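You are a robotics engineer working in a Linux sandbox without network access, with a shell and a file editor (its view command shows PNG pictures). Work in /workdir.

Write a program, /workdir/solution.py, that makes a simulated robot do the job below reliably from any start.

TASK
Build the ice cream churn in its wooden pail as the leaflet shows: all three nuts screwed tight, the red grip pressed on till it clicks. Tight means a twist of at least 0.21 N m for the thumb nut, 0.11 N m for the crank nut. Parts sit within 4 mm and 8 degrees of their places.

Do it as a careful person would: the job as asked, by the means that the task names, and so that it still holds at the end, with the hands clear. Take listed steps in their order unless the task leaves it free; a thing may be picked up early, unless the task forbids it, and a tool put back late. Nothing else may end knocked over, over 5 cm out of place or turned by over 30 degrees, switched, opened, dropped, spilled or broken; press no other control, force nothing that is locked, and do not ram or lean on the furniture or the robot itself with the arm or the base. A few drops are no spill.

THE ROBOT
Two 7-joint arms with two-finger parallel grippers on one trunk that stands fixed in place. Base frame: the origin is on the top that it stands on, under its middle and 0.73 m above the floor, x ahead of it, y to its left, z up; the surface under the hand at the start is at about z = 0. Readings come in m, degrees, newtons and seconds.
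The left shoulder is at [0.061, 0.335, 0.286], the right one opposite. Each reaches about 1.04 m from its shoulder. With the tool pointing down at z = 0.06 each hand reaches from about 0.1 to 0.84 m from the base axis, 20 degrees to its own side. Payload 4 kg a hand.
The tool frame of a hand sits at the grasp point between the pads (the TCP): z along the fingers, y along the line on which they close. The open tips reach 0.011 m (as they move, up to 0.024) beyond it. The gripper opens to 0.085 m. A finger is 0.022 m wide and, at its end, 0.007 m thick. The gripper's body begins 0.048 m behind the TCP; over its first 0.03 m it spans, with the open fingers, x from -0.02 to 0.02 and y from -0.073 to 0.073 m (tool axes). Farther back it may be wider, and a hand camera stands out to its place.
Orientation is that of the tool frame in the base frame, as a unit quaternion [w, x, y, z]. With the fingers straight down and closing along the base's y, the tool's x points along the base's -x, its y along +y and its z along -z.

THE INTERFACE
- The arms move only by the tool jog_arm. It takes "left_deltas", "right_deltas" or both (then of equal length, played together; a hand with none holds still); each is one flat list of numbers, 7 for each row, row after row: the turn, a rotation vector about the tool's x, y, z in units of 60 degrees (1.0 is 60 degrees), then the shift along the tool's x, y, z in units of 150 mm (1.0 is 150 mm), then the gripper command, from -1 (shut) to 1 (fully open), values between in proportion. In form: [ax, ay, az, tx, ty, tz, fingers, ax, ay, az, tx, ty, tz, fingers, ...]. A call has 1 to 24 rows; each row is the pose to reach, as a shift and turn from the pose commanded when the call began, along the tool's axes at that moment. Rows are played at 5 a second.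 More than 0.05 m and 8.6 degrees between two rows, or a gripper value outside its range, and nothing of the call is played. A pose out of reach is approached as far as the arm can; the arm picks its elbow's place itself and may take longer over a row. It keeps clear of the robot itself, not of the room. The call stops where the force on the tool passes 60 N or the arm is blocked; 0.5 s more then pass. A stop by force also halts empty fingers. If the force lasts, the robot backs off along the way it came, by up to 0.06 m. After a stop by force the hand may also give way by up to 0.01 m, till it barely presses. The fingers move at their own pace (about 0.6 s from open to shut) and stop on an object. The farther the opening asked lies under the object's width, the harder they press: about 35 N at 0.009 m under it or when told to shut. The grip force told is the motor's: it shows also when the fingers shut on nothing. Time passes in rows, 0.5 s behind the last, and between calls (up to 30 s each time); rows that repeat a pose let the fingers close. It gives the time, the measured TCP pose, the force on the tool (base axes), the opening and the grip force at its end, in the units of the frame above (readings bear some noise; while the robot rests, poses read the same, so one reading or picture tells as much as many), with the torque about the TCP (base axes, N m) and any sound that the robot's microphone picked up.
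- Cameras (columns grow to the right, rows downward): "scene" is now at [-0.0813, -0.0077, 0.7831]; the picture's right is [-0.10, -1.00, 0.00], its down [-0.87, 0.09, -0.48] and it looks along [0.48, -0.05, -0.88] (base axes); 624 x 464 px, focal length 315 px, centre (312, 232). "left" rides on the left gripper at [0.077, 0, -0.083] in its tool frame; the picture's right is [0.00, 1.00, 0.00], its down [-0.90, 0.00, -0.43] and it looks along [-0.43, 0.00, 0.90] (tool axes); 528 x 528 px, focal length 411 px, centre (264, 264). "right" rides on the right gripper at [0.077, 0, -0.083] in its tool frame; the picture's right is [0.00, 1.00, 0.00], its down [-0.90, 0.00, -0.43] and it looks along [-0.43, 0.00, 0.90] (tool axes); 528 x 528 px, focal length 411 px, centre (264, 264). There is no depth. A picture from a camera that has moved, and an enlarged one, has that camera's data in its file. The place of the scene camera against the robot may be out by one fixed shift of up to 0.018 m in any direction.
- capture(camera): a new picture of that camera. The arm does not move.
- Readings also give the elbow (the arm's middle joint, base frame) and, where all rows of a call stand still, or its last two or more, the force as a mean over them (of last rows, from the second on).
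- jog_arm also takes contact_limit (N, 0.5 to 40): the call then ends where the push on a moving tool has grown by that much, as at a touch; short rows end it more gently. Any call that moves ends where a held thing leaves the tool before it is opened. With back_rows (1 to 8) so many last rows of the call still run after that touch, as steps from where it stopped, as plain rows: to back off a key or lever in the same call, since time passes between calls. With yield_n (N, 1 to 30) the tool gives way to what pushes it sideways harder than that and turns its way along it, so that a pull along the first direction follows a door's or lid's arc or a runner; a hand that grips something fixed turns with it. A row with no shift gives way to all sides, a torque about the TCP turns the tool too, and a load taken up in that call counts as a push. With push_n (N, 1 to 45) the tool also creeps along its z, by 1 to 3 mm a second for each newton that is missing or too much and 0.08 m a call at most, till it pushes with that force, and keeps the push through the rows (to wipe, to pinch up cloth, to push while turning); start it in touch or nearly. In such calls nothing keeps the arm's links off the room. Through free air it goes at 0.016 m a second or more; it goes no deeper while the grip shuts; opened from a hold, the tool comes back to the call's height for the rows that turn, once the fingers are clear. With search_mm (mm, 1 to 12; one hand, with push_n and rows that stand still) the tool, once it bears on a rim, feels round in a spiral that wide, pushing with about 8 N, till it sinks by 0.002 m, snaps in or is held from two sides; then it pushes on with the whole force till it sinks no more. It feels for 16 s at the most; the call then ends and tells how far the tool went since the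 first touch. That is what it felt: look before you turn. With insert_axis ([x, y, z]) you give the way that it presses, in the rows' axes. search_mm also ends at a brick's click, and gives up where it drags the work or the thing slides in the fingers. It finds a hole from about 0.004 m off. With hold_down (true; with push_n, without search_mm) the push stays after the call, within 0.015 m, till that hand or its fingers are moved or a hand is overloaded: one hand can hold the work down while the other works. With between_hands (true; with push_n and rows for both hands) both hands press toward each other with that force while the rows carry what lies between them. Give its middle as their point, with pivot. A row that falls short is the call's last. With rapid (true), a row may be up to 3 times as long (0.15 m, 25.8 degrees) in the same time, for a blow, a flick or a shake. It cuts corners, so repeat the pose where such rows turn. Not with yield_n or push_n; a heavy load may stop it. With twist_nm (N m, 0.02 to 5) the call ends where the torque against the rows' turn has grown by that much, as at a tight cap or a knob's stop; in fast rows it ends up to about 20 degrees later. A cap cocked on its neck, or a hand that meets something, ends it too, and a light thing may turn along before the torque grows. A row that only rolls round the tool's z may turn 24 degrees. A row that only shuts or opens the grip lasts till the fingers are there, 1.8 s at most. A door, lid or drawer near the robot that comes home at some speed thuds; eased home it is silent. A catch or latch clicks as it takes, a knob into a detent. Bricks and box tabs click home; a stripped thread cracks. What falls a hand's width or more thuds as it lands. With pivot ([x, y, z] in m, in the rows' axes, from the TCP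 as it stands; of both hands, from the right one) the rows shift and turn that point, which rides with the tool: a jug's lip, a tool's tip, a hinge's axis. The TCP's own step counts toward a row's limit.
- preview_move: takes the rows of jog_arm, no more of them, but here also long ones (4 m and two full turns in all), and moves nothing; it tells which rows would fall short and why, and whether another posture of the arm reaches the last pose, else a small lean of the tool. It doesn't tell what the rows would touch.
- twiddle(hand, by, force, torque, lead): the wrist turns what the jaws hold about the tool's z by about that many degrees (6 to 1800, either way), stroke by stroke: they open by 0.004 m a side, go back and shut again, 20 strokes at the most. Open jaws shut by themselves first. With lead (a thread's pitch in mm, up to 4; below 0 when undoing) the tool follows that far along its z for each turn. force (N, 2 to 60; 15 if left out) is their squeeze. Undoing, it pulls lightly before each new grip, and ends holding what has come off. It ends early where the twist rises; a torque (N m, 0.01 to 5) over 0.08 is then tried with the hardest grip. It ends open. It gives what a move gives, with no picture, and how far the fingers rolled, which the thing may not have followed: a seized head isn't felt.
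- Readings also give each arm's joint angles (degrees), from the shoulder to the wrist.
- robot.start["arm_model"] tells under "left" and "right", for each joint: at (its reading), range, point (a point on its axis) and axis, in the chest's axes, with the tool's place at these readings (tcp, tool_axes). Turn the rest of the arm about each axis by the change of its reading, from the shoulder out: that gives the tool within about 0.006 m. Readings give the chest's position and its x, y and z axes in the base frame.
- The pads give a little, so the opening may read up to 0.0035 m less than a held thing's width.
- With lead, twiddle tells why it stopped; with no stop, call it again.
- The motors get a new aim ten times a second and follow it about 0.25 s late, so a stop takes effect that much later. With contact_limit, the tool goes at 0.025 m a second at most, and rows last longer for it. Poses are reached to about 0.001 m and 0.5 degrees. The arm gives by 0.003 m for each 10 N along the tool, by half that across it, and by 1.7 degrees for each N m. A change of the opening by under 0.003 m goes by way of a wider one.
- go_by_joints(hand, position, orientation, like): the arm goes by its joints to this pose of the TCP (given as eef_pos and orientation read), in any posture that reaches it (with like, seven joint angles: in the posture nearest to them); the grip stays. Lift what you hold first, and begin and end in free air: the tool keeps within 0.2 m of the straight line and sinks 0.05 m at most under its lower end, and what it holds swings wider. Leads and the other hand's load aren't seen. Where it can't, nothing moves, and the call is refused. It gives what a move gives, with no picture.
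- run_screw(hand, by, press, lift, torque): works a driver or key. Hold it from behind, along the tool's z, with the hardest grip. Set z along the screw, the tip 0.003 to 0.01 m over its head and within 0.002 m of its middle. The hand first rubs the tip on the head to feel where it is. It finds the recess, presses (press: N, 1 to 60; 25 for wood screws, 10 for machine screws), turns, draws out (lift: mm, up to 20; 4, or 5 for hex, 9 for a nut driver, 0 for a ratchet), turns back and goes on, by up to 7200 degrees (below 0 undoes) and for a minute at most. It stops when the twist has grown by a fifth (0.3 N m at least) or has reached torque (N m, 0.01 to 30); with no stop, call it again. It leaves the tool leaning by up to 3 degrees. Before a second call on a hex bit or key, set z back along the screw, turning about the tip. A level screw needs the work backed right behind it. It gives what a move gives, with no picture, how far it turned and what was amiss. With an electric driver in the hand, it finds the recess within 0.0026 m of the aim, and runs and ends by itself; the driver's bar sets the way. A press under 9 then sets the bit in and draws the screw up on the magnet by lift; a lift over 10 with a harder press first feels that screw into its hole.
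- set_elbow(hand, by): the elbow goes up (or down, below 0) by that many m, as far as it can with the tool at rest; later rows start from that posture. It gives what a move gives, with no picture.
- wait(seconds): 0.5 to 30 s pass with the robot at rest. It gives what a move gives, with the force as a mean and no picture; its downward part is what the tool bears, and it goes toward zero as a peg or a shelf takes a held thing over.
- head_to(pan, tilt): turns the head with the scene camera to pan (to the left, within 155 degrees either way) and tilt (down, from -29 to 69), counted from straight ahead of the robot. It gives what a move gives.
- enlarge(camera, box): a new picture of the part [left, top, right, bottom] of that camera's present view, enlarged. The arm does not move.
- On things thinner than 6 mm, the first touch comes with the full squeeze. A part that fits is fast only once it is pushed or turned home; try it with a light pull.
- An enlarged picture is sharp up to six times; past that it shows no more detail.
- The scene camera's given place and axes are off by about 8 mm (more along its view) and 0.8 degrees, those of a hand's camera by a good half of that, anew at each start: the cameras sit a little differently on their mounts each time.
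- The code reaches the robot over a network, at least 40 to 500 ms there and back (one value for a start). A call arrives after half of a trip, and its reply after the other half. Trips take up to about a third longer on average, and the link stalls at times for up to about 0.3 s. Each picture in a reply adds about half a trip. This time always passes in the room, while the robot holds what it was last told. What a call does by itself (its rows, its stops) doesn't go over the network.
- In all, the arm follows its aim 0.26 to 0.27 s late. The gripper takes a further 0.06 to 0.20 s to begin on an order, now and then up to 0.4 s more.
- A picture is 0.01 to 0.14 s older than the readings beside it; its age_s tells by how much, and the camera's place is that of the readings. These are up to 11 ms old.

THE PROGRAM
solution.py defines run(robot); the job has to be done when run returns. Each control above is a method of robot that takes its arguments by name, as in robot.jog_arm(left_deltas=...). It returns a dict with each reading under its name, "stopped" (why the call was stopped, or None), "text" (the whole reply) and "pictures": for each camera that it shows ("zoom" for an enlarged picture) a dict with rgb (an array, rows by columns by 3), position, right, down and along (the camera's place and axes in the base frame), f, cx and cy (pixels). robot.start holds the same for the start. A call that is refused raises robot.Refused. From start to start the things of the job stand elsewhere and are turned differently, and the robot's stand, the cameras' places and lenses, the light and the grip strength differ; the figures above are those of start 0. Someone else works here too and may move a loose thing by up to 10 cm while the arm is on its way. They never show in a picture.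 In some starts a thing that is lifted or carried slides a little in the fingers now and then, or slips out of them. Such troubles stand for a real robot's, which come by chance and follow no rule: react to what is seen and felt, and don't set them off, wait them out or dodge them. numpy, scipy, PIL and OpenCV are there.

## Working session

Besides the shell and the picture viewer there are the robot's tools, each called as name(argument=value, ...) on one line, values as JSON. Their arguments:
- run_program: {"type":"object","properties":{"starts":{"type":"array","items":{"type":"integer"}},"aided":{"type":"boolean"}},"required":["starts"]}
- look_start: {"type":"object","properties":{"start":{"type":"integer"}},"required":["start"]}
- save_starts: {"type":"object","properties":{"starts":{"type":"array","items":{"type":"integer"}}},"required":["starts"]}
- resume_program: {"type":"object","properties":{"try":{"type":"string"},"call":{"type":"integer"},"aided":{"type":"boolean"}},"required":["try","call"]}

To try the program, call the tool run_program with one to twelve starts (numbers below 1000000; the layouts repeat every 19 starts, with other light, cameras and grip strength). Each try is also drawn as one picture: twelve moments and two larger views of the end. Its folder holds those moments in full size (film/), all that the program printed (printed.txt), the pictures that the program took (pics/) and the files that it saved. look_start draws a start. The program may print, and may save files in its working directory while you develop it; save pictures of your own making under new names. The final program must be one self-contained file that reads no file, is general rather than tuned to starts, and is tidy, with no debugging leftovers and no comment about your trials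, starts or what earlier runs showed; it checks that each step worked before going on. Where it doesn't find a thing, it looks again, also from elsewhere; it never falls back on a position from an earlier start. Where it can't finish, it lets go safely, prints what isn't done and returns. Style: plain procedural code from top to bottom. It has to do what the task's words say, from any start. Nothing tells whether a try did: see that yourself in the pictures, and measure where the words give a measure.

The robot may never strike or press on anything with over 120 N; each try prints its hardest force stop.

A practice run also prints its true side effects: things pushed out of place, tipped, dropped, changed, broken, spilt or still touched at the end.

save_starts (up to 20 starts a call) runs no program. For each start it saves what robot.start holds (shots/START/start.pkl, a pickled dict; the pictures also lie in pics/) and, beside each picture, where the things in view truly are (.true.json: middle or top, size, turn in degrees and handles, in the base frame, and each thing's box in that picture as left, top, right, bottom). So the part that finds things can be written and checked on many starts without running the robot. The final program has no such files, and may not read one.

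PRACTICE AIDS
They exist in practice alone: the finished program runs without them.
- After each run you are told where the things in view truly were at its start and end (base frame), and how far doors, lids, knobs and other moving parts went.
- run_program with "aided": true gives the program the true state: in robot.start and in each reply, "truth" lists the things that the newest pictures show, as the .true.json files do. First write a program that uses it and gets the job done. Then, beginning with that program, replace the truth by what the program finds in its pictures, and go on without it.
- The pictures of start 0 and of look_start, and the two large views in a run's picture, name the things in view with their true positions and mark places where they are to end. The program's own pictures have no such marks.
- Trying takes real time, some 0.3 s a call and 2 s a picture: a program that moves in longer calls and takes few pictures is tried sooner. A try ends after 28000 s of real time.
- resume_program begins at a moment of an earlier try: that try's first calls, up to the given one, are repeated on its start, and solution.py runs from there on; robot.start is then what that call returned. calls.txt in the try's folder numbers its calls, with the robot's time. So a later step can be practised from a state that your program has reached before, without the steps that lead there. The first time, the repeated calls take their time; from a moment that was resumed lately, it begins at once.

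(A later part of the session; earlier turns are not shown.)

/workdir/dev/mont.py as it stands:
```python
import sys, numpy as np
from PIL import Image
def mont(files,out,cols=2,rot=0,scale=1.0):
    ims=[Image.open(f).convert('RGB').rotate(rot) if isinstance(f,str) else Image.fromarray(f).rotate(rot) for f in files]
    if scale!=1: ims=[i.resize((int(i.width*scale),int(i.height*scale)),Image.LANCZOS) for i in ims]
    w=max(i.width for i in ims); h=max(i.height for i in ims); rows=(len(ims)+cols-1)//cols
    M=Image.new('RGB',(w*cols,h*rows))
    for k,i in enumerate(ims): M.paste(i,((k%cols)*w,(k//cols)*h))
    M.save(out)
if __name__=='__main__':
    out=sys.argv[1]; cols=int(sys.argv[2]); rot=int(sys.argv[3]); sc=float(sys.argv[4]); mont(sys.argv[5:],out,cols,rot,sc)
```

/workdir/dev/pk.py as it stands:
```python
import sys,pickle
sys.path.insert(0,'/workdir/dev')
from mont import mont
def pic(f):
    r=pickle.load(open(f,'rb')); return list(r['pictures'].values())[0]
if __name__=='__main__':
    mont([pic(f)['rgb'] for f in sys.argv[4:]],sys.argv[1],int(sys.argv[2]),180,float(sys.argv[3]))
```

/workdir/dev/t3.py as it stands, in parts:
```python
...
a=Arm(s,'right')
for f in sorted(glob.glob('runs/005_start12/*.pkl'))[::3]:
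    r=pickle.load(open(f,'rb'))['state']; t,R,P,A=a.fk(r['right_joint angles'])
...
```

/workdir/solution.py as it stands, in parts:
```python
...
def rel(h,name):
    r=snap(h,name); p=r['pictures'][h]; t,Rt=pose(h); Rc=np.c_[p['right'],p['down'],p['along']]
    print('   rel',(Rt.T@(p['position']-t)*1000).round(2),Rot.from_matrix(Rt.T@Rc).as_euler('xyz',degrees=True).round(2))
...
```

run_program(starts=[12])

```text
start 12: the program ran to its end; ended at 141 s after 43 calls; force stops 0; side effects: none; picture: runs/007_start12/film.png
truly, at the start (base frame, m): churn pail middle [0.33, -0.2, 0.089], turned -90.0 degrees; freezer pack middle [0.362, 0.1, 0.048], turned 156.0 degrees; freezer pack middle [0.451, -0.139, 0.048], turned -91.0 degrees; freezer pack middle [0.198, -0.22, 0.048], turned -143.0 degrees; freezer pack middle [0.515, -0.188, 0.048], turned -83.0 degrees; freezer pack middle [0.457, -0.263, 0.048], turned 99.0 degrees; freezer pack middle [0.52, -0.276, 0.048], turned -90.0 degrees; scraper slat middle [0.483, 0.118, 0.054], turned -15.0 degrees; scraper slat middle [0.473, 0.08, 0.054], turned -15.0 degrees; churn can middle [0.33, 0.006, 0.054], turned 94.0 degrees; churn dasher middle [0.458, -0.011, 0.093], turned -92.0 degrees; can lid middle [0.246, -0.515, 0.014], turned -95.0 degrees; churn bridge middle [0.339, -0.35, 0.008], turned 0.0 degrees; bearing bush middle [0.564, 0.08, 0.01], turned 38.0 degrees; churn crank middle [0.368, -0.43, 0.023], turned 95.0 degrees; thumb nut middle [0.245, 0.032, 0.009], turned 97.0 degrees
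truly, at the end (base frame, m): churn pail middle [0.33, -0.2, 0.089], turned -90.0 degrees; freezer pack middle [0.362, 0.1, 0.048], turned 156.0 degrees; freezer pack middle [0.451, -0.139, 0.048], turned -91.0 degrees; freezer pack middle [0.198, -0.22, 0.048], turned -143.0 degrees; freezer pack middle [0.515, -0.188, 0.048], turned -83.0 degrees; freezer pack middle [0.457, -0.263, 0.048], turned 99.0 degrees; freezer pack middle [0.52, -0.276, 0.048], turned -90.0 degrees; scraper slat middle [0.483, 0.118, 0.054], turned -15.0 degrees; scraper slat middle [0.473, 0.08, 0.054], turned -15.0 degrees; churn can middle [0.33, 0.006, 0.054], turned 94.0 degrees; churn dasher middle [0.458, -0.011, 0.093], turned -92.0 degrees; can lid middle [0.246, -0.515, 0.014], turned -95.0 degrees; churn bridge middle [0.339, -0.35, 0.008], turned 0.0 degrees; bearing bush middle [0.564, 0.08, 0.01], turned 38.0 degrees; churn crank middle [0.368, -0.43, 0.023], turned 95.0 degrees; thumb nut middle [0.245, 0.032, 0.009], turned 97.0 degrees
-153.4]
right_elbow: [0.0165, -0.3152, 0.7045]
chest position: [0.0001, 0.0, 0.2859]
chest axes: [[1.0, 0.0, 0.0], [0.0, 1.0, 0.0], [0.0, 0.0, 1.0]]
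head pan, tilt: [-15.6, 58.3]
go right [ 0.3  -0.45  0.42] [-27.  -6.   0.  92.  -0.  95. -63.] 0.0 -> [-22.8, -6.2, 3.5, 91.6, 0.3, 94.6, -63.8] None dt 5.6 err [ 0.3  0.1 -0.3]
go left [0.35 0.2  0.36] [ 24.   1.   0.  96.   0.  83. -24.] 0.0 -> [25.2, 0.6, 1.3, 96.1, 0.0, 83.1, -23.9] None dt 9.5 err [-0.3 -0.2  0.4]
go right [ 0.35  -0.142  0.504] [-18.  -0.   0. 103. -61. 100. -71.] 0.0 -> [-16.8, -0.2, 1.0, 103.3, -60.9, 100.0, -70.3] None dt 4.2 err [-0.2 -0.  -0.4]
   rel [ 76.27   0.04 -82.7 ] [-25.55  -0.01  90.03]
   rel [ 76.09  -0.11 -82.61] [-25.46   0.07  90.05]
go left [0.35 0.2  0.36] [24.  1.  0. 96.  0. 83. 66.] 0.0 -> [23.5, 0.8, -0.2, 95.9, -0.1, 83.4, 66.2] None dt 6.4 err [0.  0.3 0.2]
0.3 0.0553
   rel [ 75.72   0.36 -83.59] [-25.51  -0.03  90.02]
-0.3 0.0291
   rel [ 75.72   0.36 -83.59] [-25.51  -0.03  90.02]
-1 0.0
   rel [ 75.72   0.36 -83.59] [-25.51  -0.03  90.02]
go left [0.35 0.2  0.36] [ 24.   1.   0.  96.   0.  83. -24.] 0.0 -> [23.6, 0.9, -0.1, 95.9, -0.2, 83.3, -23.5] None dt 6.5 err [ 0.2  0.1 -0.4]
go left [-0.1   0.65  0.4 ] [-117.    6.    0.   83.    0.   91. -153.] 0.0 -> [-111.4, 5.8, 6.3, 83.2, -0.7, 91.0, -152.5] None dt 8.2 err [-0.4 -0.1  0.2]
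go right [ 0.195 -0.351  0.402] [-43.   5.  -0. 103. -16. 117. -20.] 0.0062 -> [-54.6, 5.1, -13.1, 103.1, -15.7, 117.5, -21.4] None dt 3.5 err [-0.2  0.2  0. ]
   rel [ 75.78   0.14 -83.06] [-25.49   0.07  90.08]
go right [ 0.376 -0.107  0.443] [  5.  33. -21.  54. -24. 117. -57.] 0.0465 -> [-10.8, 44.6, -70.7, 53.5, -1.4, 117.6, -80.0] None dt 4.4 err [ 1.1 -0.6  1.4]
   rel [ 76.41  -0.23 -82.87] [-25.58  -0.06  90.04]
go right [-0.025 -0.51   0.375] [-99.  25.   5.  91.  10. 117.  13.] 0.0456 -> [-57.3, 47.9, 85.8, 93.1, 4.1, 117.5, 65.1] None dt 11.0 err [ 0.2 -0.4 -0.5]
   rel [ 76.     0.34 -82.69] [-25.5    0.04  89.97]
go right [-0.15 -0.6   0.4 ] [-128.    4.    0.   86.   -0.   91. -142.] 0.0 -> [-116.9, 3.6, 12.2, 85.8, -0.7, 90.8, -140.9] None dt 11.8 err [-0.4  0.   0.2]
go left [0.35 0.1  0.4 ] [ 38.   8.  -0.  81.   0.  91. 142.] 0.0 -> [35.3, 7.7, -3.6, 81.1, 0.6, 91.1, 141.4] None dt 16.2 err [0.  0.  0.1]
go left [0.387 0.156 0.42 ] [ -8.  20.  -8.  79. -37. 107. -60.] 0.0 -> [-7.1, 20.3, -7.6, 79.2, -37.0, 106.8, -59.2] None dt 11.2 err [-0.  -0.1  0.1]
   rel [ 77.06  -0.73 -84.15] [-25.47  -0.1   89.97]
```

```bash
cd /workdir/runs/007_start12; ls -la --time-style=full-iso solution.py printed.txt film.png; python3 /workdir/dev/pk.py /workdir/view/a.png 3 0.9 side_open.pkl front_open.pkl front_-0.3.pkl front_-1.pkl side_shut.pkl own_-0.3.pkl trunk0.pkl trunk1.pkl base0.pkl
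```

```text
-rw-r--r-- 1 agent agent 1428717 1970-01-01 00:00:00.000000000 +0000 film.png
-rw-r--r-- 1 agent agent    3224 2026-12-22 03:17:51.447183543 +0000 printed.txt
-rw-r--r-- 1 agent agent    1820 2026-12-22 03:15:33.997552416 +0000 solution.py
```

View /workdir/view/a.png

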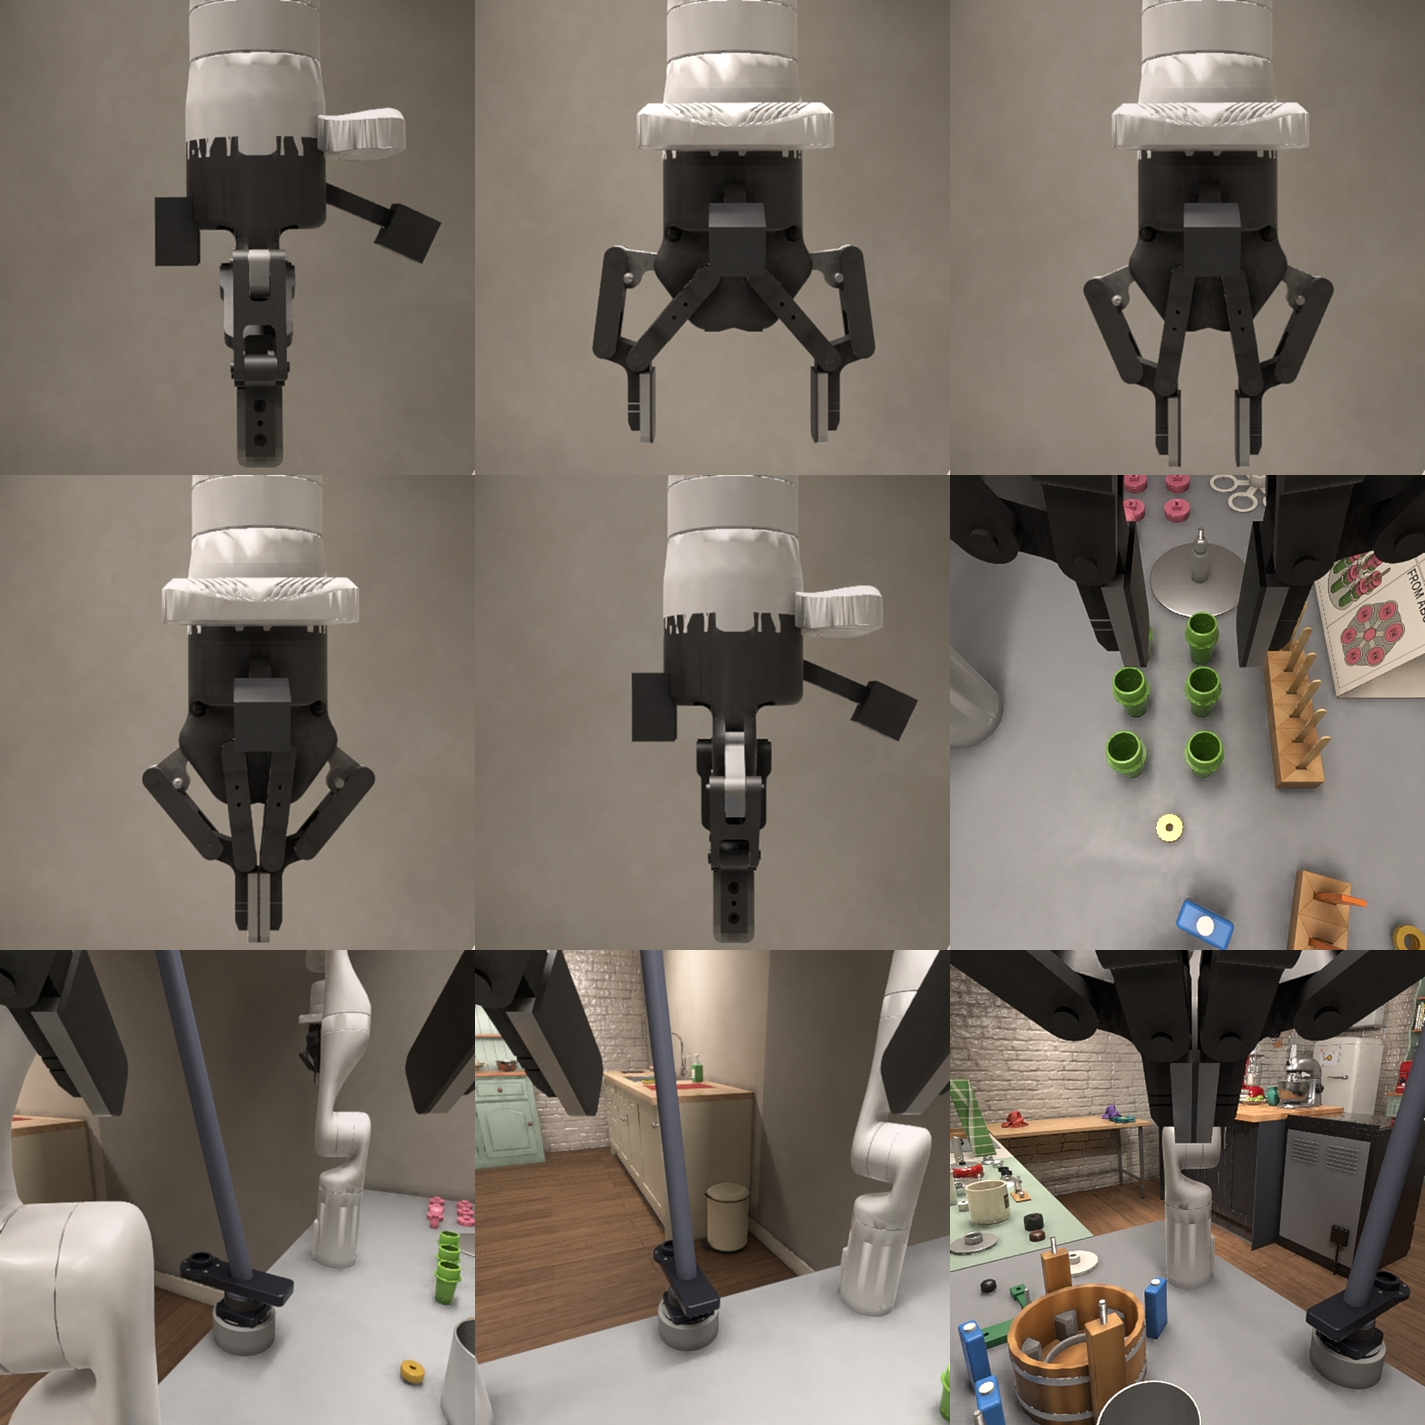

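```bash
cd /workdir
mkdir -p src; cat > src/a_head.py <<'EOF'
"""Builds the ice cream churn in its pail, step by step as the leaflet shows.

Lengths are in metres and angles in degrees. A pose is a 4 x 4 matrix in the base frame.
"""
import itertools

import cv2
import numpy as np
from scipy.optimize import least_squares
from scipy.spatial.transform import Rotation

# ---------------------------------------------------------------- poses

UP = np.array([0.0, 0.0, 1.0])


def pose(position=(0, 0, 0), yaw=0.0, pitch=0.0, roll=0.0):
    T = np.eye(4)
    T[:3, :3] = Rotation.from_euler("ZYX", [yaw, pitch, roll], degrees=True).as_matrix()
    T[:3, 3] = position
    return T


def twist(x):
    """The pose made of the shift x[:3] and the rotation vector x[3:] (radians)."""
    T = np.eye(4)
    T[:3, :3] = Rotation.from_rotvec(x[3:6]).as_matrix()
    T[:3, 3] = x[:3]
    return T


def inverse(T):
    return np.linalg.inv(T)


def apply(T, points):
    return np.asarray(points, float) @ T[:3, :3].T + T[:3, 3]


def shifted(T, by):
    out = T.copy()
    out[:3, 3] += by
    return out


def raised(T, height):
    return shifted(T, height * UP)


def norm(v):
    return np.linalg.norm(v, axis=-1)


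def wrap(angle, period=360.0):
    return (angle + period / 2) % period - period / 2


def bearing(v):
    return float(np.degrees(np.arctan2(v[1], v[0])))


def yaw_of(T):
    return bearing(T[:3, 0])


def tilt_of(T):
    return float(np.degrees(np.arccos(np.clip(T[2, 2], -1, 1))))


def turn_between(A, B):
    return float(np.degrees(Rotation.from_matrix(A[:3, :3].T @ B[:3, :3]).magnitude()))


def apart(A, B):
    return float(norm(A[:3, 3] - B[:3, 3]))


EOF
cat > src/c_geom.py <<'EOF'
# ---------------------------------------------------------------- solids: edges, hiding, distance


def edges_of(solids, eye, spacing):
    """Points on the creases and outlines of the solids as seen from eye, with their directions."""
    points, tangents = [np.zeros((0, 3))], [np.zeros((0, 3))]

    def line(a, b):
        a, b = np.array(a, float), np.array(b, float)
        n = int(norm(b - a) / spacing) + 1
        points.append(a + np.outer(0.08 + 0.84 * (np.arange(n) + 0.5) / n, b - a))
        tangents.append(np.tile((b - a) / norm(b - a), (n, 1)))

    def circle(x, y, r, z):
        a = np.linspace(0, 2 * np.pi, 4 * max(4, int(1.6 * r / spacing)), endpoint=False)
        points.append(np.c_[x + r * np.cos(a), y + r * np.sin(a), z + 0 * a])
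        tangents.append(np.c_[-np.sin(a), np.cos(a), 0 * a])

    for s in solids:
        x, y, z0, z1, show = s["x"], s["y"], s["z0"], s["z1"], s["show"]
        if s["kind"] == "box":
            corners = [(x + i * s["a"], y + j * s["b"]) for i, j in ((1, 1), (-1, 1), (-1, -1), (1, -1))]
            for p, q in zip(corners, corners[1:] + corners[:1]):
                for letter, a, b in (("t", (*p, z1), (*q, z1)), ("b", (*p, z0), (*q, z0)), ("s", (*p, z0), (*p, z1))):
                    if letter in show:
                        line(a, b)
            continue
        for letter, r, z in (("t", s["top"], z1), ("b", s["r"], z0), ("h", s["bore"], z1), ("l", s["bore"], z0)):
            if letter in show:
                circle(x, y, r, z)
        away = np.hypot(eye[0] - x, eye[1] - y)
        r_eye = s["r"] + (s["top"] - s["r"]) * (eye[2] - z0) / max(z1 - z0, 1e-9)
        if "s" in show and away > abs(r_eye):
            for side in (-1, 1):
                a = np.arctan2(eye[1] - y, eye[0] - x) + side * np.arccos(r_eye / away)
                line((x + s["r"] * np.cos(a), y + s["r"] * np.sin(a), z0),
                     (x + s["top"] * np.cos(a), y + s["top"] * np.sin(a), z1))
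    return np.vstack(points), np.vstack(tangents)


def hidden_by(solids, points, eye, grow=-0.0002):
    """Which of the points have one of the solids between them and the eye."""
    ray = eye - points
    ray = np.where(np.abs(ray) < 1e-9, 1e-9, ray)
    hidden = np.zeros(len(points), bool)

    def slab(axis, low, high):
        a, b = (low - grow - points[:, axis]) / ray[:, axis], (high + grow - points[:, axis]) / ray[:, axis]
        return np.minimum(a, b), np.maximum(a, b)

    def column(x, y, r):
        px, py = points[:, 0] - x, points[:, 1] - y
        a = ray[:, 0] ** 2 + ray[:, 1] ** 2
        b = (px * ray[:, 0] + py * ray[:, 1]) / a
        root = np.sqrt(np.maximum(b * b - (px * px + py * py - r * r) / a, 0))
        return -b - root, -b + root

    for s in solids:
        if s["z1"] == s["z0"]:
            continue
        if s["kind"] == "box":
            spans = [slab(0, s["x"] - s["a"], s["x"] + s["a"]), slab(1, s["y"] - s["b"], s["y"] + s["b"])]
        else:
            spans = [column(s["x"], s["y"], min(s["r"], s["top"]) + grow)]
        spans.append(slab(2, s["z0"], s["z1"]))
        enter = np.maximum(np.max([span[0] for span in spans], axis=0), 0)
        leave = np.minimum(np.min([span[1] for span in spans], axis=0), 1)
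        through = leave > enter + 1e-7
        if s.get("bore"):
            a, b = column(s["x"], s["y"], s["bore"] - grow)
            through &= (enter < a) | (leave > b)
        hidden |= through
    return hidden


def distance_to(solids, points):
    """How far each point is from the nearest solid; below zero inside one."""
    best = np.full(len(points), np.inf)
    for s in solids:
        dx, dy = np.abs(points[:, 0] - s["x"]), np.abs(points[:, 1] - s["y"])
        dz = np.maximum(s["z0"] - points[:, 2], points[:, 2] - s["z1"])
        if s["kind"] == "box":
            d = np.array([dx - s["a"], dy - s["b"], dz])
        else:
            r = np.hypot(dx, dy)
            d = np.array([np.maximum(r - max(s["r"], s["top"]), s["bore"] - r if s["bore"] else -1.0), dz])
        best = np.minimum(best, np.sqrt((np.maximum(d, 0) ** 2).sum(0)) + np.minimum(d.max(0), 0))
    return best


EOF
cat > src/d_fit.py <<'EOF'
# ---------------------------------------------------------------- fitting a shape to the edges in pictures


def project(view, points):
    """Pixel places and depths of points; a pixel's middle is at a whole number."""
    p = (np.asarray(points, float) - view["pose"][:3, 3]) @ view["pose"][:3, :3]
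    depth = np.maximum(p[..., 2], 1e-3)
    return p[..., :2] / depth[..., None] * view["f"] + view["centre"], p[..., 2]


def rays_of(view, pixels):
    p = (np.asarray(pixels, float) - view["centre"]) / view["f"]
    return np.concatenate([p, np.ones(p.shape[:-1] + (1,))], axis=-1) @ view["pose"][:3, :3].T


def on_level(view, pixels, height):
    """Where the rays through the pixels meet a level plane."""
    eye, ray = view["pose"][:3, 3], rays_of(view, pixels)
    return eye + ray * ((height - eye[2]) / np.minimum(ray[..., 2:], -1e-3))


def in_frame(view, pixels, border=2):
    h, w = view["rgb"].shape[:2]
    return (pixels >= border).all(-1) & (pixels[..., 0] < w - 1 - border) & (pixels[..., 1] < h - 1 - border)


def sample(image, pixels):
    flat = np.ascontiguousarray(pixels, np.float32).reshape(-1, 2)
    padded = np.pad(flat, ((0, 1024 - len(flat) % 1024), (0, 0))).reshape(-1, 1024, 2)
    out = cv2.remap(image, padded, None, cv2.INTER_LINEAR, borderMode=cv2.BORDER_REPLICATE)
    return out.reshape((-1,) + image.shape[2:])[:len(flat)].reshape(pixels.shape[:-1] + image.shape[2:])


def smooth(view, blur):
    """The picture with its dark tones lifted, blurred by about that many pixels."""
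    blur = float(min((0.7, 1.2, 2.0, 3.5, 6.0), key=lambda b: abs(np.log(b / blur))))
    if blur not in view["cache"]:
        view["cache"][blur] = cv2.GaussianBlur(np.sqrt(view["rgb"].astype(np.float32) / 255 + 0.02), (0, 0), blur)
    return view["cache"][blur], blur


def unhidden(view, points, blockers):
    """Which points are in the picture and behind neither the fingers nor one of the blockers."""
    pixels, depth = project(view, points)
    keep = in_frame(view, pixels) & (depth > 0.02)
    for solids, T in list(blockers) + view["fingers"]:
        if keep.any():
            back = inverse(T)
            keep[keep] = ~hidden_by(solids, apply(back, points[keep]), apply(back, view["pose"][:3, 3]), 0.0005)
    return keep


def visible_edges(view, solids, T, blockers, spacing):
    """Edge points in the shape's own frame that this view can see, and their directions."""
    eye = apply(inverse(T), view["pose"][:3, 3])
    points, tangents = edges_of(solids, eye, spacing)
    keep = ~hidden_by(solids, points, eye) & unhidden(view, apply(T, points), blockers)
    return points[keep], tangents[keep]


def edge_normals(view, T, points, tangents):
    pixels, depth = project(view, apply(T, points))
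    along = project(view, apply(T, points + 1e-4 * tangents))[0] - pixels
    along /= np.maximum(norm(along), 1e-9)[:, None]
    return pixels, np.c_[-along[:, 1], along[:, 0]], depth / view["f"]


def find_edges(view, pixels, normals, reach):
    """The nearest clear edge across each point, within reach pixels: its offset and its strength."""
    image, blur = smooth(view, max(reach / 6, 0.4 * view["zoom"], 0.7))
    step = max(0.5, reach / 12)
    count = int(np.ceil(reach / step)) + 1
    offsets = np.arange(-count - 1, count + 2) * step
    across = pixels[:, None] + offsets[None, :, None] * normals[:, None]
    along = np.c_[normals[:, 1], -normals[:, 0]][:, None] * 1.5 * blur
    profile = sum(sample(image, across + k * along) for k in (-1, 0, 1)) / 3
    slope = norm(profile[:, 2:] - profile[:, :-2]) / (2 * step) * (blur + 0.5)
    inner, offsets = slope[:, 1:-1], offsets[2:-2]
    peaks = np.where((inner >= slope[:, :-2]) & (inner > slope[:, 2:]), inner, 0)
    best = np.argmax(np.sqrt(peaks) * np.exp(-(offsets / reach) ** 2), axis=1)
    rows = np.arange(len(pixels))
    a, b, c = slope[rows, best], slope[rows, best + 1], slope[rows, best + 2]
    return offsets[best] + step * np.clip(0.5 * (a - c) / np.minimum(a - 2 * b + c, -1e-9), -1, 1), peaks[rows, best]


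CLEAR_EDGE = 0.02
ON_TABLE = (0.02, 0.02, 0, 0, 0, 0.5)


def fit(views, solids, T, free=ON_TABLE, reaches=(0.004, 0.002, 0.001, 0.0005), blockers=(), spacing=0.002):
    """Moves the shape till its edges lie on those in the pictures.

    free gives the expected error of T along and about the shape's own axes (0 where it is known).
    Returns the pose and the share of the visible edge points that an edge in the picture bears out.
    """
    axes = np.flatnonzero(free)
    spread = np.array(free, float)[axes]
    first, moved, support = T, np.zeros(6), 0.0
    for reach in reaches:
        seen = [(view, *visible_edges(view, solids, T, blockers, spacing)) for view in views]
        seen = [entry for entry in seen if len(entry[1]) >= 6]
        if not seen:
            return T, 0.0
        for _ in range(2):
            J, miss, weight, scale = [], [], [], []
            for view, points, tangents in seen:
                pixels, normals, size = edge_normals(view, T, points, tangents)
                span = max(reach / np.median(size), 1.5)
                offset, strength = find_edges(view, pixels, normals, span)
                slopes = [((project(view, apply(T @ twist(1e-5 * np.eye(6)[k]), points))[0] - pixels) * normals).sum(1)
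                          for k in axes]
                J.append(np.array(slopes).T * 1e5 * size[:, None])
                miss.append(offset * size)
                weight.append(np.minimum(strength / CLEAR_EDGE, 1) ** 2)
                scale.append(0.4 * span * size)
            J, miss, weight, scale = np.vstack(J), np.concatenate(miss), np.concatenate(weight), np.concatenate(scale)
            change = np.zeros(len(axes))
            for k in range(8):
                w = weight / scale ** 2 / (1 + ((miss - J @ change) / scale / (3 if k < 2 else 1)) ** 2) ** 2 / 4
                change = np.linalg.solve(J.T @ (J * w[:, None]) + np.diag(spread ** -2.0),
                                         J.T @ (w * miss) - moved[axes] / spread ** 2)
            moved[axes] += change
            T = first @ twist(moved)
            support = float(np.mean(np.sqrt(weight) * (np.abs(miss - J @ change) < 2 * scale)))
    return T, support


EOF
cat > src/b_parts.py <<'EOF'
# ---------------------------------------------------------------- the parts
# Sizes are written in millimetres. A part's frame is at the middle of its foot, z up.
# show names the edges that pictures are expected to have: top, bottom, sides, hole's top, hole's low end.


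def box(x, y, length, width, z0, z1, show="tbs"):
    return dict(kind="box", x=x / 1e3, y=y / 1e3, a=length / 2e3, b=width / 2e3, z0=z0 / 1e3, z1=z1 / 1e3, show=show)


def drum(x, y, across, z0, z1, show="tbs", bore=0.0, top=None):
    return dict(kind="drum", x=x / 1e3, y=y / 1e3, r=across / 2e3, top=(top or across) / 2e3, bore=bore / 2e3,
                z0=z0 / 1e3, z1=z1 / 1e3, show=show)


EOF
cat > dev/meas.py <<'EOF'
import pickle,sys,glob
import numpy as np
for f in ['a_head','b_parts','c_geom','d_fit']: exec(open(f'/workdir/src/{f}.py').read())
sys.path.insert(0,'/workdir/dev')
from mont import mont
np.set_printoptions(precision=4,suppress=True,linewidth=160)
def mkview(p,cal=np.eye(4),f0=410.9):
    T=np.eye(4); R=np.c_[p['right'],p['down'],p['along']]; u,_,vt=np.linalg.svd(R); T[:3,:3]=u@vt; T[:3,3]=p['position']
    return dict(rgb=p['rgb'],given=T,pose=T@cal,f=p['f'],centre=np.array([p['cx'],p['cy']])-0.5,zoom=p['f']/f0,cache={},fingers=[])
CAL=twist(np.r_[np.array([8.1153,1.129,7.3086])*1e-3,np.radians([0.3554,0.3714,0.2787])])
def V(n,run='005_start12'): return mkview(list(pickle.load(open(f'/workdir/runs/{run}/{n}.pkl','rb'))['pictures'].values())[0],CAL)
def overlay(view,items,blockers=(),spacing=0.001,scale=1,crop=True):
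    im=cv2.resize(view['rgb'],None,fx=scale,fy=scale,interpolation=cv2.INTER_CUBIC).copy()
    for solids,T in items:
        P,_=visible_edges(view,solids,T,blockers,spacing)
        for u in project(view,apply(T,P))[0]: cv2.circle(im,tuple(int(round(x)) for x in (u+0.5)*scale-0.5),0 if scale<2 else 1,(255,0,255),-1)
    return im
def pt(view,u,v,z,T=np.eye(4),s=1.0,o=(0,0)):
    "pixel read off a 180-degree rotated montage"
    return apply(inverse(T),on_level(view,np.array([527-(u-o[0])/s,527-(v-o[1])/s]),z))*1000
def tri(*obs):
    A=np.zeros((3,3));b=np.zeros(3)
    for view,u,v,s,o in obs:
        d=rays_of(view,np.array([527-(u-o[0])/s,527-(v-o[1])/s])); d/=norm(d); M=np.eye(3)-np.outer(d,d); A+=M; b+=M@view['pose'][:3,3]
    return np.linalg.solve(A,b)*1000
def fitdims(make,dims,T,views,fixed=(),reaches=(0.003,0.002,0.001,0.001,0.0005,0.0005),yaw=True,spacing=0.0015):
    dims=dict(dims); keys=[k for k in dims if k not in fixed]
    for reach in reaches:
        J=[];m=[];W=[]
        for view in views:
            eye=apply(inverse(T),view['pose'][:3,3]); sol=make(**dims)
            P,Tn=edges_of(sol,eye,spacing); keep=~hidden_by(sol,P,eye)&unhidden(view,apply(T,P),())
            if keep.sum()<5: continue
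            px,n,size=edge_normals(view,T,P[keep],Tn[keep]); off,st=find_edges(view,px,n,max(reach/np.median(size),1.5))
            cols=[((project(view,apply(T@twist(1e-6*np.eye(6)[k]),P[keep]))[0]-px)*n).sum(1)*1e3 for k in (0,1,5)]
            for k in keys:
                for e in (1e-3,-1e-3):
                    Q=edges_of(make(**{**dims,k:dims[k]+e}),eye,spacing)[0]
                    if len(Q)==len(P): break
                cols.append(((project(view,apply(T,Q[keep]))[0]-px)*n).sum(1)/e)
            J.append(np.array(cols).T*size[:,None]*1e3); m.append(off*size*1e3); W.append(np.minimum(st/CLEAR_EDGE,1)**2*min(view['zoom'],4)/4)
        J=np.vstack(J);m=np.concatenate(m);W=np.concatenate(W); x=np.zeros(J.shape[1]); reg=np.ones(len(x))*0.05; reg[2]=1e-5 if yaw else 1e9
        for k in range(10):
            w=W/(1+((m-J@x)/(reach*500))**2)**2; H=J.T@(J*w[:,None])+np.diag(reg); x=np.linalg.solve(H,J.T@(w*m))
        T=T@twist(np.array([x[0],x[1],0,0,0,x[2]])*1e-3)
        for k,d in zip(keys,x[3:]): dims[k]+=d
    sd=np.sqrt(np.diag(np.linalg.inv(H)))*0.3
    print(T[:2,3].round(4),round(yaw_of(T),2),' '.join(f'{k}={dims[k]:.2f}({s:.2f})' for k,s in zip(keys,sd[3:])),'mad',np.median(abs(m-J@x)).round(3))
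    return dims,T
EOF
cat > dev/t4.py <<'EOF'
exec(open('/workdir/dev/meas.py').read())
top,ob,ob2,w0,w1=V('pailtop_0'),V('pailobl_0'),V('pailobl2_0'),V('w0'),V('w1')
T=pose((0.33,-0.2,0),-90)
print('stud top',tri((ob2,298,766,1,(0,528)),(w1,1399,809,1,(1056,528))))
print('post corner',tri((ob2,237,800,1,(0,528)),(w1,1408,783,1,(1056,528))), tri((ob2,358,853,1,(0,528)),(w1,1376,833,1,(1056,528))))
for z in (0.06,0.07,0.08): print('rim',z,pt(top,285,46,z,T),pt(top,285,472,z,T),pt(ob,815,66,z,T,1,(528,0)),pt(ob,815,388,z,T,1,(528,0)))
for z in (0.02,0.03): print('ring',z,pt(top,283,156,z,T),pt(top,283,362,z,T),pt(ob,813,205,z,T,1,(528,0)))
print('rib',tri((top,340,103,1,(0,0)),(ob,864,140,1,(528,0))),tri((top,391,133,1,(0,0)),(ob,912,161,1,(528,0))),tri((top,342,154,1,(0,0)),(ob,870,178,1,(528,0))))
d1,d2,d0=V('dashobl_0'),V('dashobl2_0'),V('dashtop_0')
print('dasher top',tri((d1,1349,32,1,(1056,0)),(d2,1352,563,1,(1056,528))))
for a,b in [((1232,282),(1351,859)),((1462,286),(1385,913))]: print(tri((d1,*a,1,(1056,0)),(d2,*b,1,(1056,528))))
print(tri((d1,1462,286,1,(1056,0)),(d2,1385,913,1,(1056,528))),tri((d1,1450,390,1,(1056,0)),(d2,1379,1013,1,(1056,528))))
EOF
python3 dev/t4.py
```

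```text
stud top [329.8167 -98.8112 177.4243]
post corner [ 347.6219 -110.3937  148.3767] [311.6366 -87.0436 151.8258]
rim 0.06 [ 0.2983 99.1253 60.    ] [ -0.529  -99.6791  60.    ] [  1.4642 125.1388  60.    ] [ -1.4618 -74.4455  60.    ]
rim 0.07 [-0.007  95.9859 70.    ] [ -0.8081 -96.4968  70.    ] [  1.1488 113.7918  70.    ] [ -1.6828 -79.3545  70.    ]
rim 0.08 [-0.3124 92.8464 80.    ] [ -1.0872 -93.3145  80.    ] [  0.8334 102.4447  80.    ] [ -1.9038 -84.2636  80.    ]
ring 0.02 [ 0.2299 54.0972 20.    ] [ -0.2243 -54.2671  20.    ] [-0.0498 56.9424 20.    ]
ring 0.03 [-0.0391 52.5823 30.    ] [ -0.4805 -52.7249  30.    ] [-0.2859 48.8406 30.    ]
rib [ 403.9688 -226.706    53.7341] [ 389.8336 -251.1424   52.6173] [ 380.3505 -228.4355   50.138 ]
dasher top [458.0071 -10.6408 185.3739]
[474.5722  24.7169  45.6459]
[462.388  -56.2705  74.5832]
[462.388  -56.2705  74.5832] [461.8602 -55.7994  17.1486]
```

```bash
cd /workdir; cat > dev/t5.py <<'EOF'
exec(open('/workdir/dev/meas.py').read())
ims=[]
def pail(R=180,Ri=160,H=88,fl=8,ring=107,ringi=101,rh=23,px=100,pl=26,pw=36,ph=150,sx=101,sd=8,st=178,stop=5):
    s=[drum(0,0,R,0,H,'th',Ri),drum(0,0,ring,fl,rh,'thl',ringi)]
    for k in (-1,1): s+=[box(k*px,0,pl,pw,0,ph),drum(k*sx,0,sd,ph,st-2,'bs'),drum(k*sx,0,sd,st-2,st,'t',top=stop)]
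    return s
vs=[V(n) for n in 'pailtop_0 pailobl_0 pailobl2_0 w0 w1 cranktop_1 cal0 cal3 cal5'.split()]
d0=dict(R=180,Ri=160,H=88,fl=8,ring=107,ringi=101,rh=23,px=100,pl=26,pw=36,ph=150,sx=101,sd=8,st=178,stop=5)
d,T=fitdims(pail,d0,pose((0.33,-0.2,0),-90),vs,reaches=(0.003,0.002,0.002,0.001,0.001))
ims+=[overlay(v,[(pail(**d),T)],spacing=0.002) for v in vs[:3]]
def dasher(sh=13,st=151,dl=11,dw=7,dt=171,td=6,top=186,fl=90,fw=8,fh=6,sx=32,sl=25,sw=11,u0=65,u1=75,l0=6,l1=17,hl=20.8,hw=5.8,aw=9):
    s=[drum(0,0,sh,fh,st,'ts'),box(0,0,dl,dw,st,dt-1.5,'sb'),drum(0,0,td,dt,top-1.5,'sb'),drum(0,0,td,top-1.5,top,'t',top=4),box(0,0,fw,fl,0,fh)]
    for k in (-1,1):
        s+=[box(k*sx,0,sl,sw,u0,u1),box(k*sx,0,sl,sw,l0,l1),box(k*sx,0,hl,hw,u1-1.5,u1-1.5,'')]
    s+=[box(0,0,40,aw,u0,u1-1,''),box(0,0,40,aw,0,l1-1,'')]
    return s
vs=[V(n) for n in 'dashtop_0 dashtop_1 dashobl_0 dashobl_1 dashobl_2 dashobl2_0 dashobl2_1 dashobl2_2'.split()]
d0=dict(sh=13,st=151,dl=11,dw=7,dt=171,td=6,top=186,fl=90,fw=8,fh=6,sx=32,sl=25,sw=11,u0=65,u1=75,l0=6,l1=17)
d,T=fitdims(dasher,d0,pose((0.458,-0.011,0),-92),vs,reaches=(0.002,0.002,0.001,0.001,0.0005,0.0005),spacing=0.001)
ims+=[overlay(vs[k],[(dasher(**d),T)]) for k in (0,3,4,6,7,2)]
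mont(ims,'/workdir/view/a.png',3,180,0.9)
EOF
python3 dev/t5.py
```

```text
[ 0.3297 -0.1994] -89.99 R=179.43(0.03) Ri=161.75(0.03) H=91.86(0.03) fl=12.94(0.07) ring=106.83(0.04) ringi=99.20(0.04) rh=25.94(0.05) px=100.81(0.02) pl=22.50(0.04) pw=37.15(0.03) ph=149.58(0.06) sx=100.93(0.05) sd=7.70(0.07) st=178.64(0.15) stop=6.13(0.12) mad 0.255Traceback (most recent call last):
  File "/workdir/dev/t5.py", line 19, in <module>
    d,T=fitdims(dasher,d0,pose((0.458,-0.011,0),-92),vs,reaches=(0.002,0.002,0.001,0.001,0.0005,0.0005),spacing=0.001)
        ~~~~~~~^^^^^^^^^^^^^^^^^^^^^^^^^^^^^^^^^^^^^^^^^^^^^^^^^^^^^^^^^^^^^^^^^^^^^^^^^^^^^^^^^^^^^^^^^^^^^^^^^^^^^^^
  File "<string>", line 40, in fitdims
IndexError: boolean index did not match indexed array along axis 0; size of axis is 1700 but size of corresponding boolean axis is 1704
```

View /workdir/view/a.png

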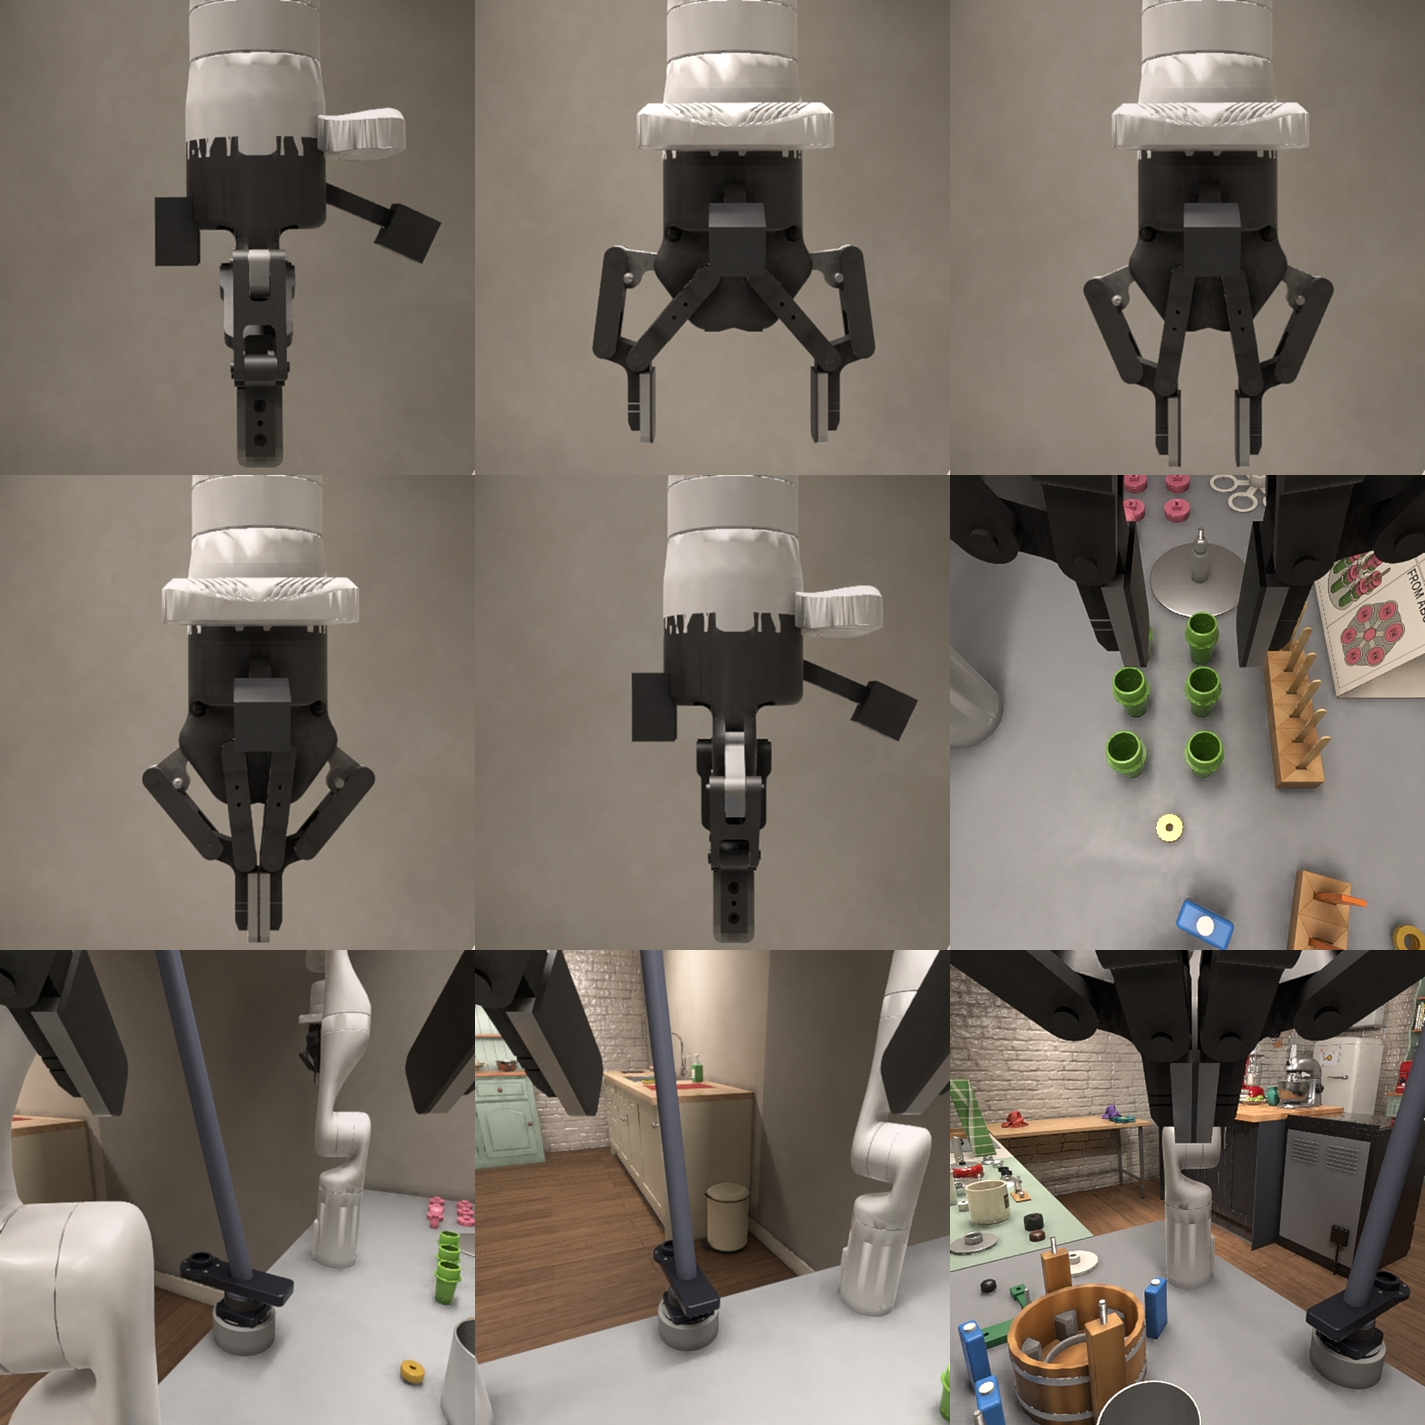

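```bash
cd /workdir; sed -i 's/spacing=0.001)$/spacing=0.00103)/' dev/t5.py; sed -i 's/yaw=True,spacing=0.0015/yaw=True,spacing=0.001537/' dev/meas.py; rm view/a.png; python3 dev/t5.py
```

```text
[ 0.3297 -0.1994] -89.99 R=179.44(0.03) Ri=161.74(0.03) H=91.87(0.03) fl=12.94(0.07) ring=106.82(0.04) ringi=99.20(0.04) rh=25.95(0.05) px=100.80(0.02) pl=22.50(0.04) pw=37.15(0.03) ph=149.57(0.06) sx=100.93(0.05) sd=7.70(0.07) st=178.64(0.15) stop=6.13(0.12) mad 0.256
[ 0.4578 -0.0107] -92.41 sh=14.07(0.03) st=153.91(0.06) dl=10.94(0.06) dw=7.05(0.07) dt=171.29(0.12) td=4.86(0.08) top=186.21(0.08) fl=89.88(0.08) fw=9.85(0.03) fh=8.63(0.03) sx=31.66(0.02) sl=25.73(0.04) sw=14.16(0.03) u0=64.45(0.05) u1=74.56(0.03) l0=16.37(0.07) l1=16.42(0.04) mad 0.114
```

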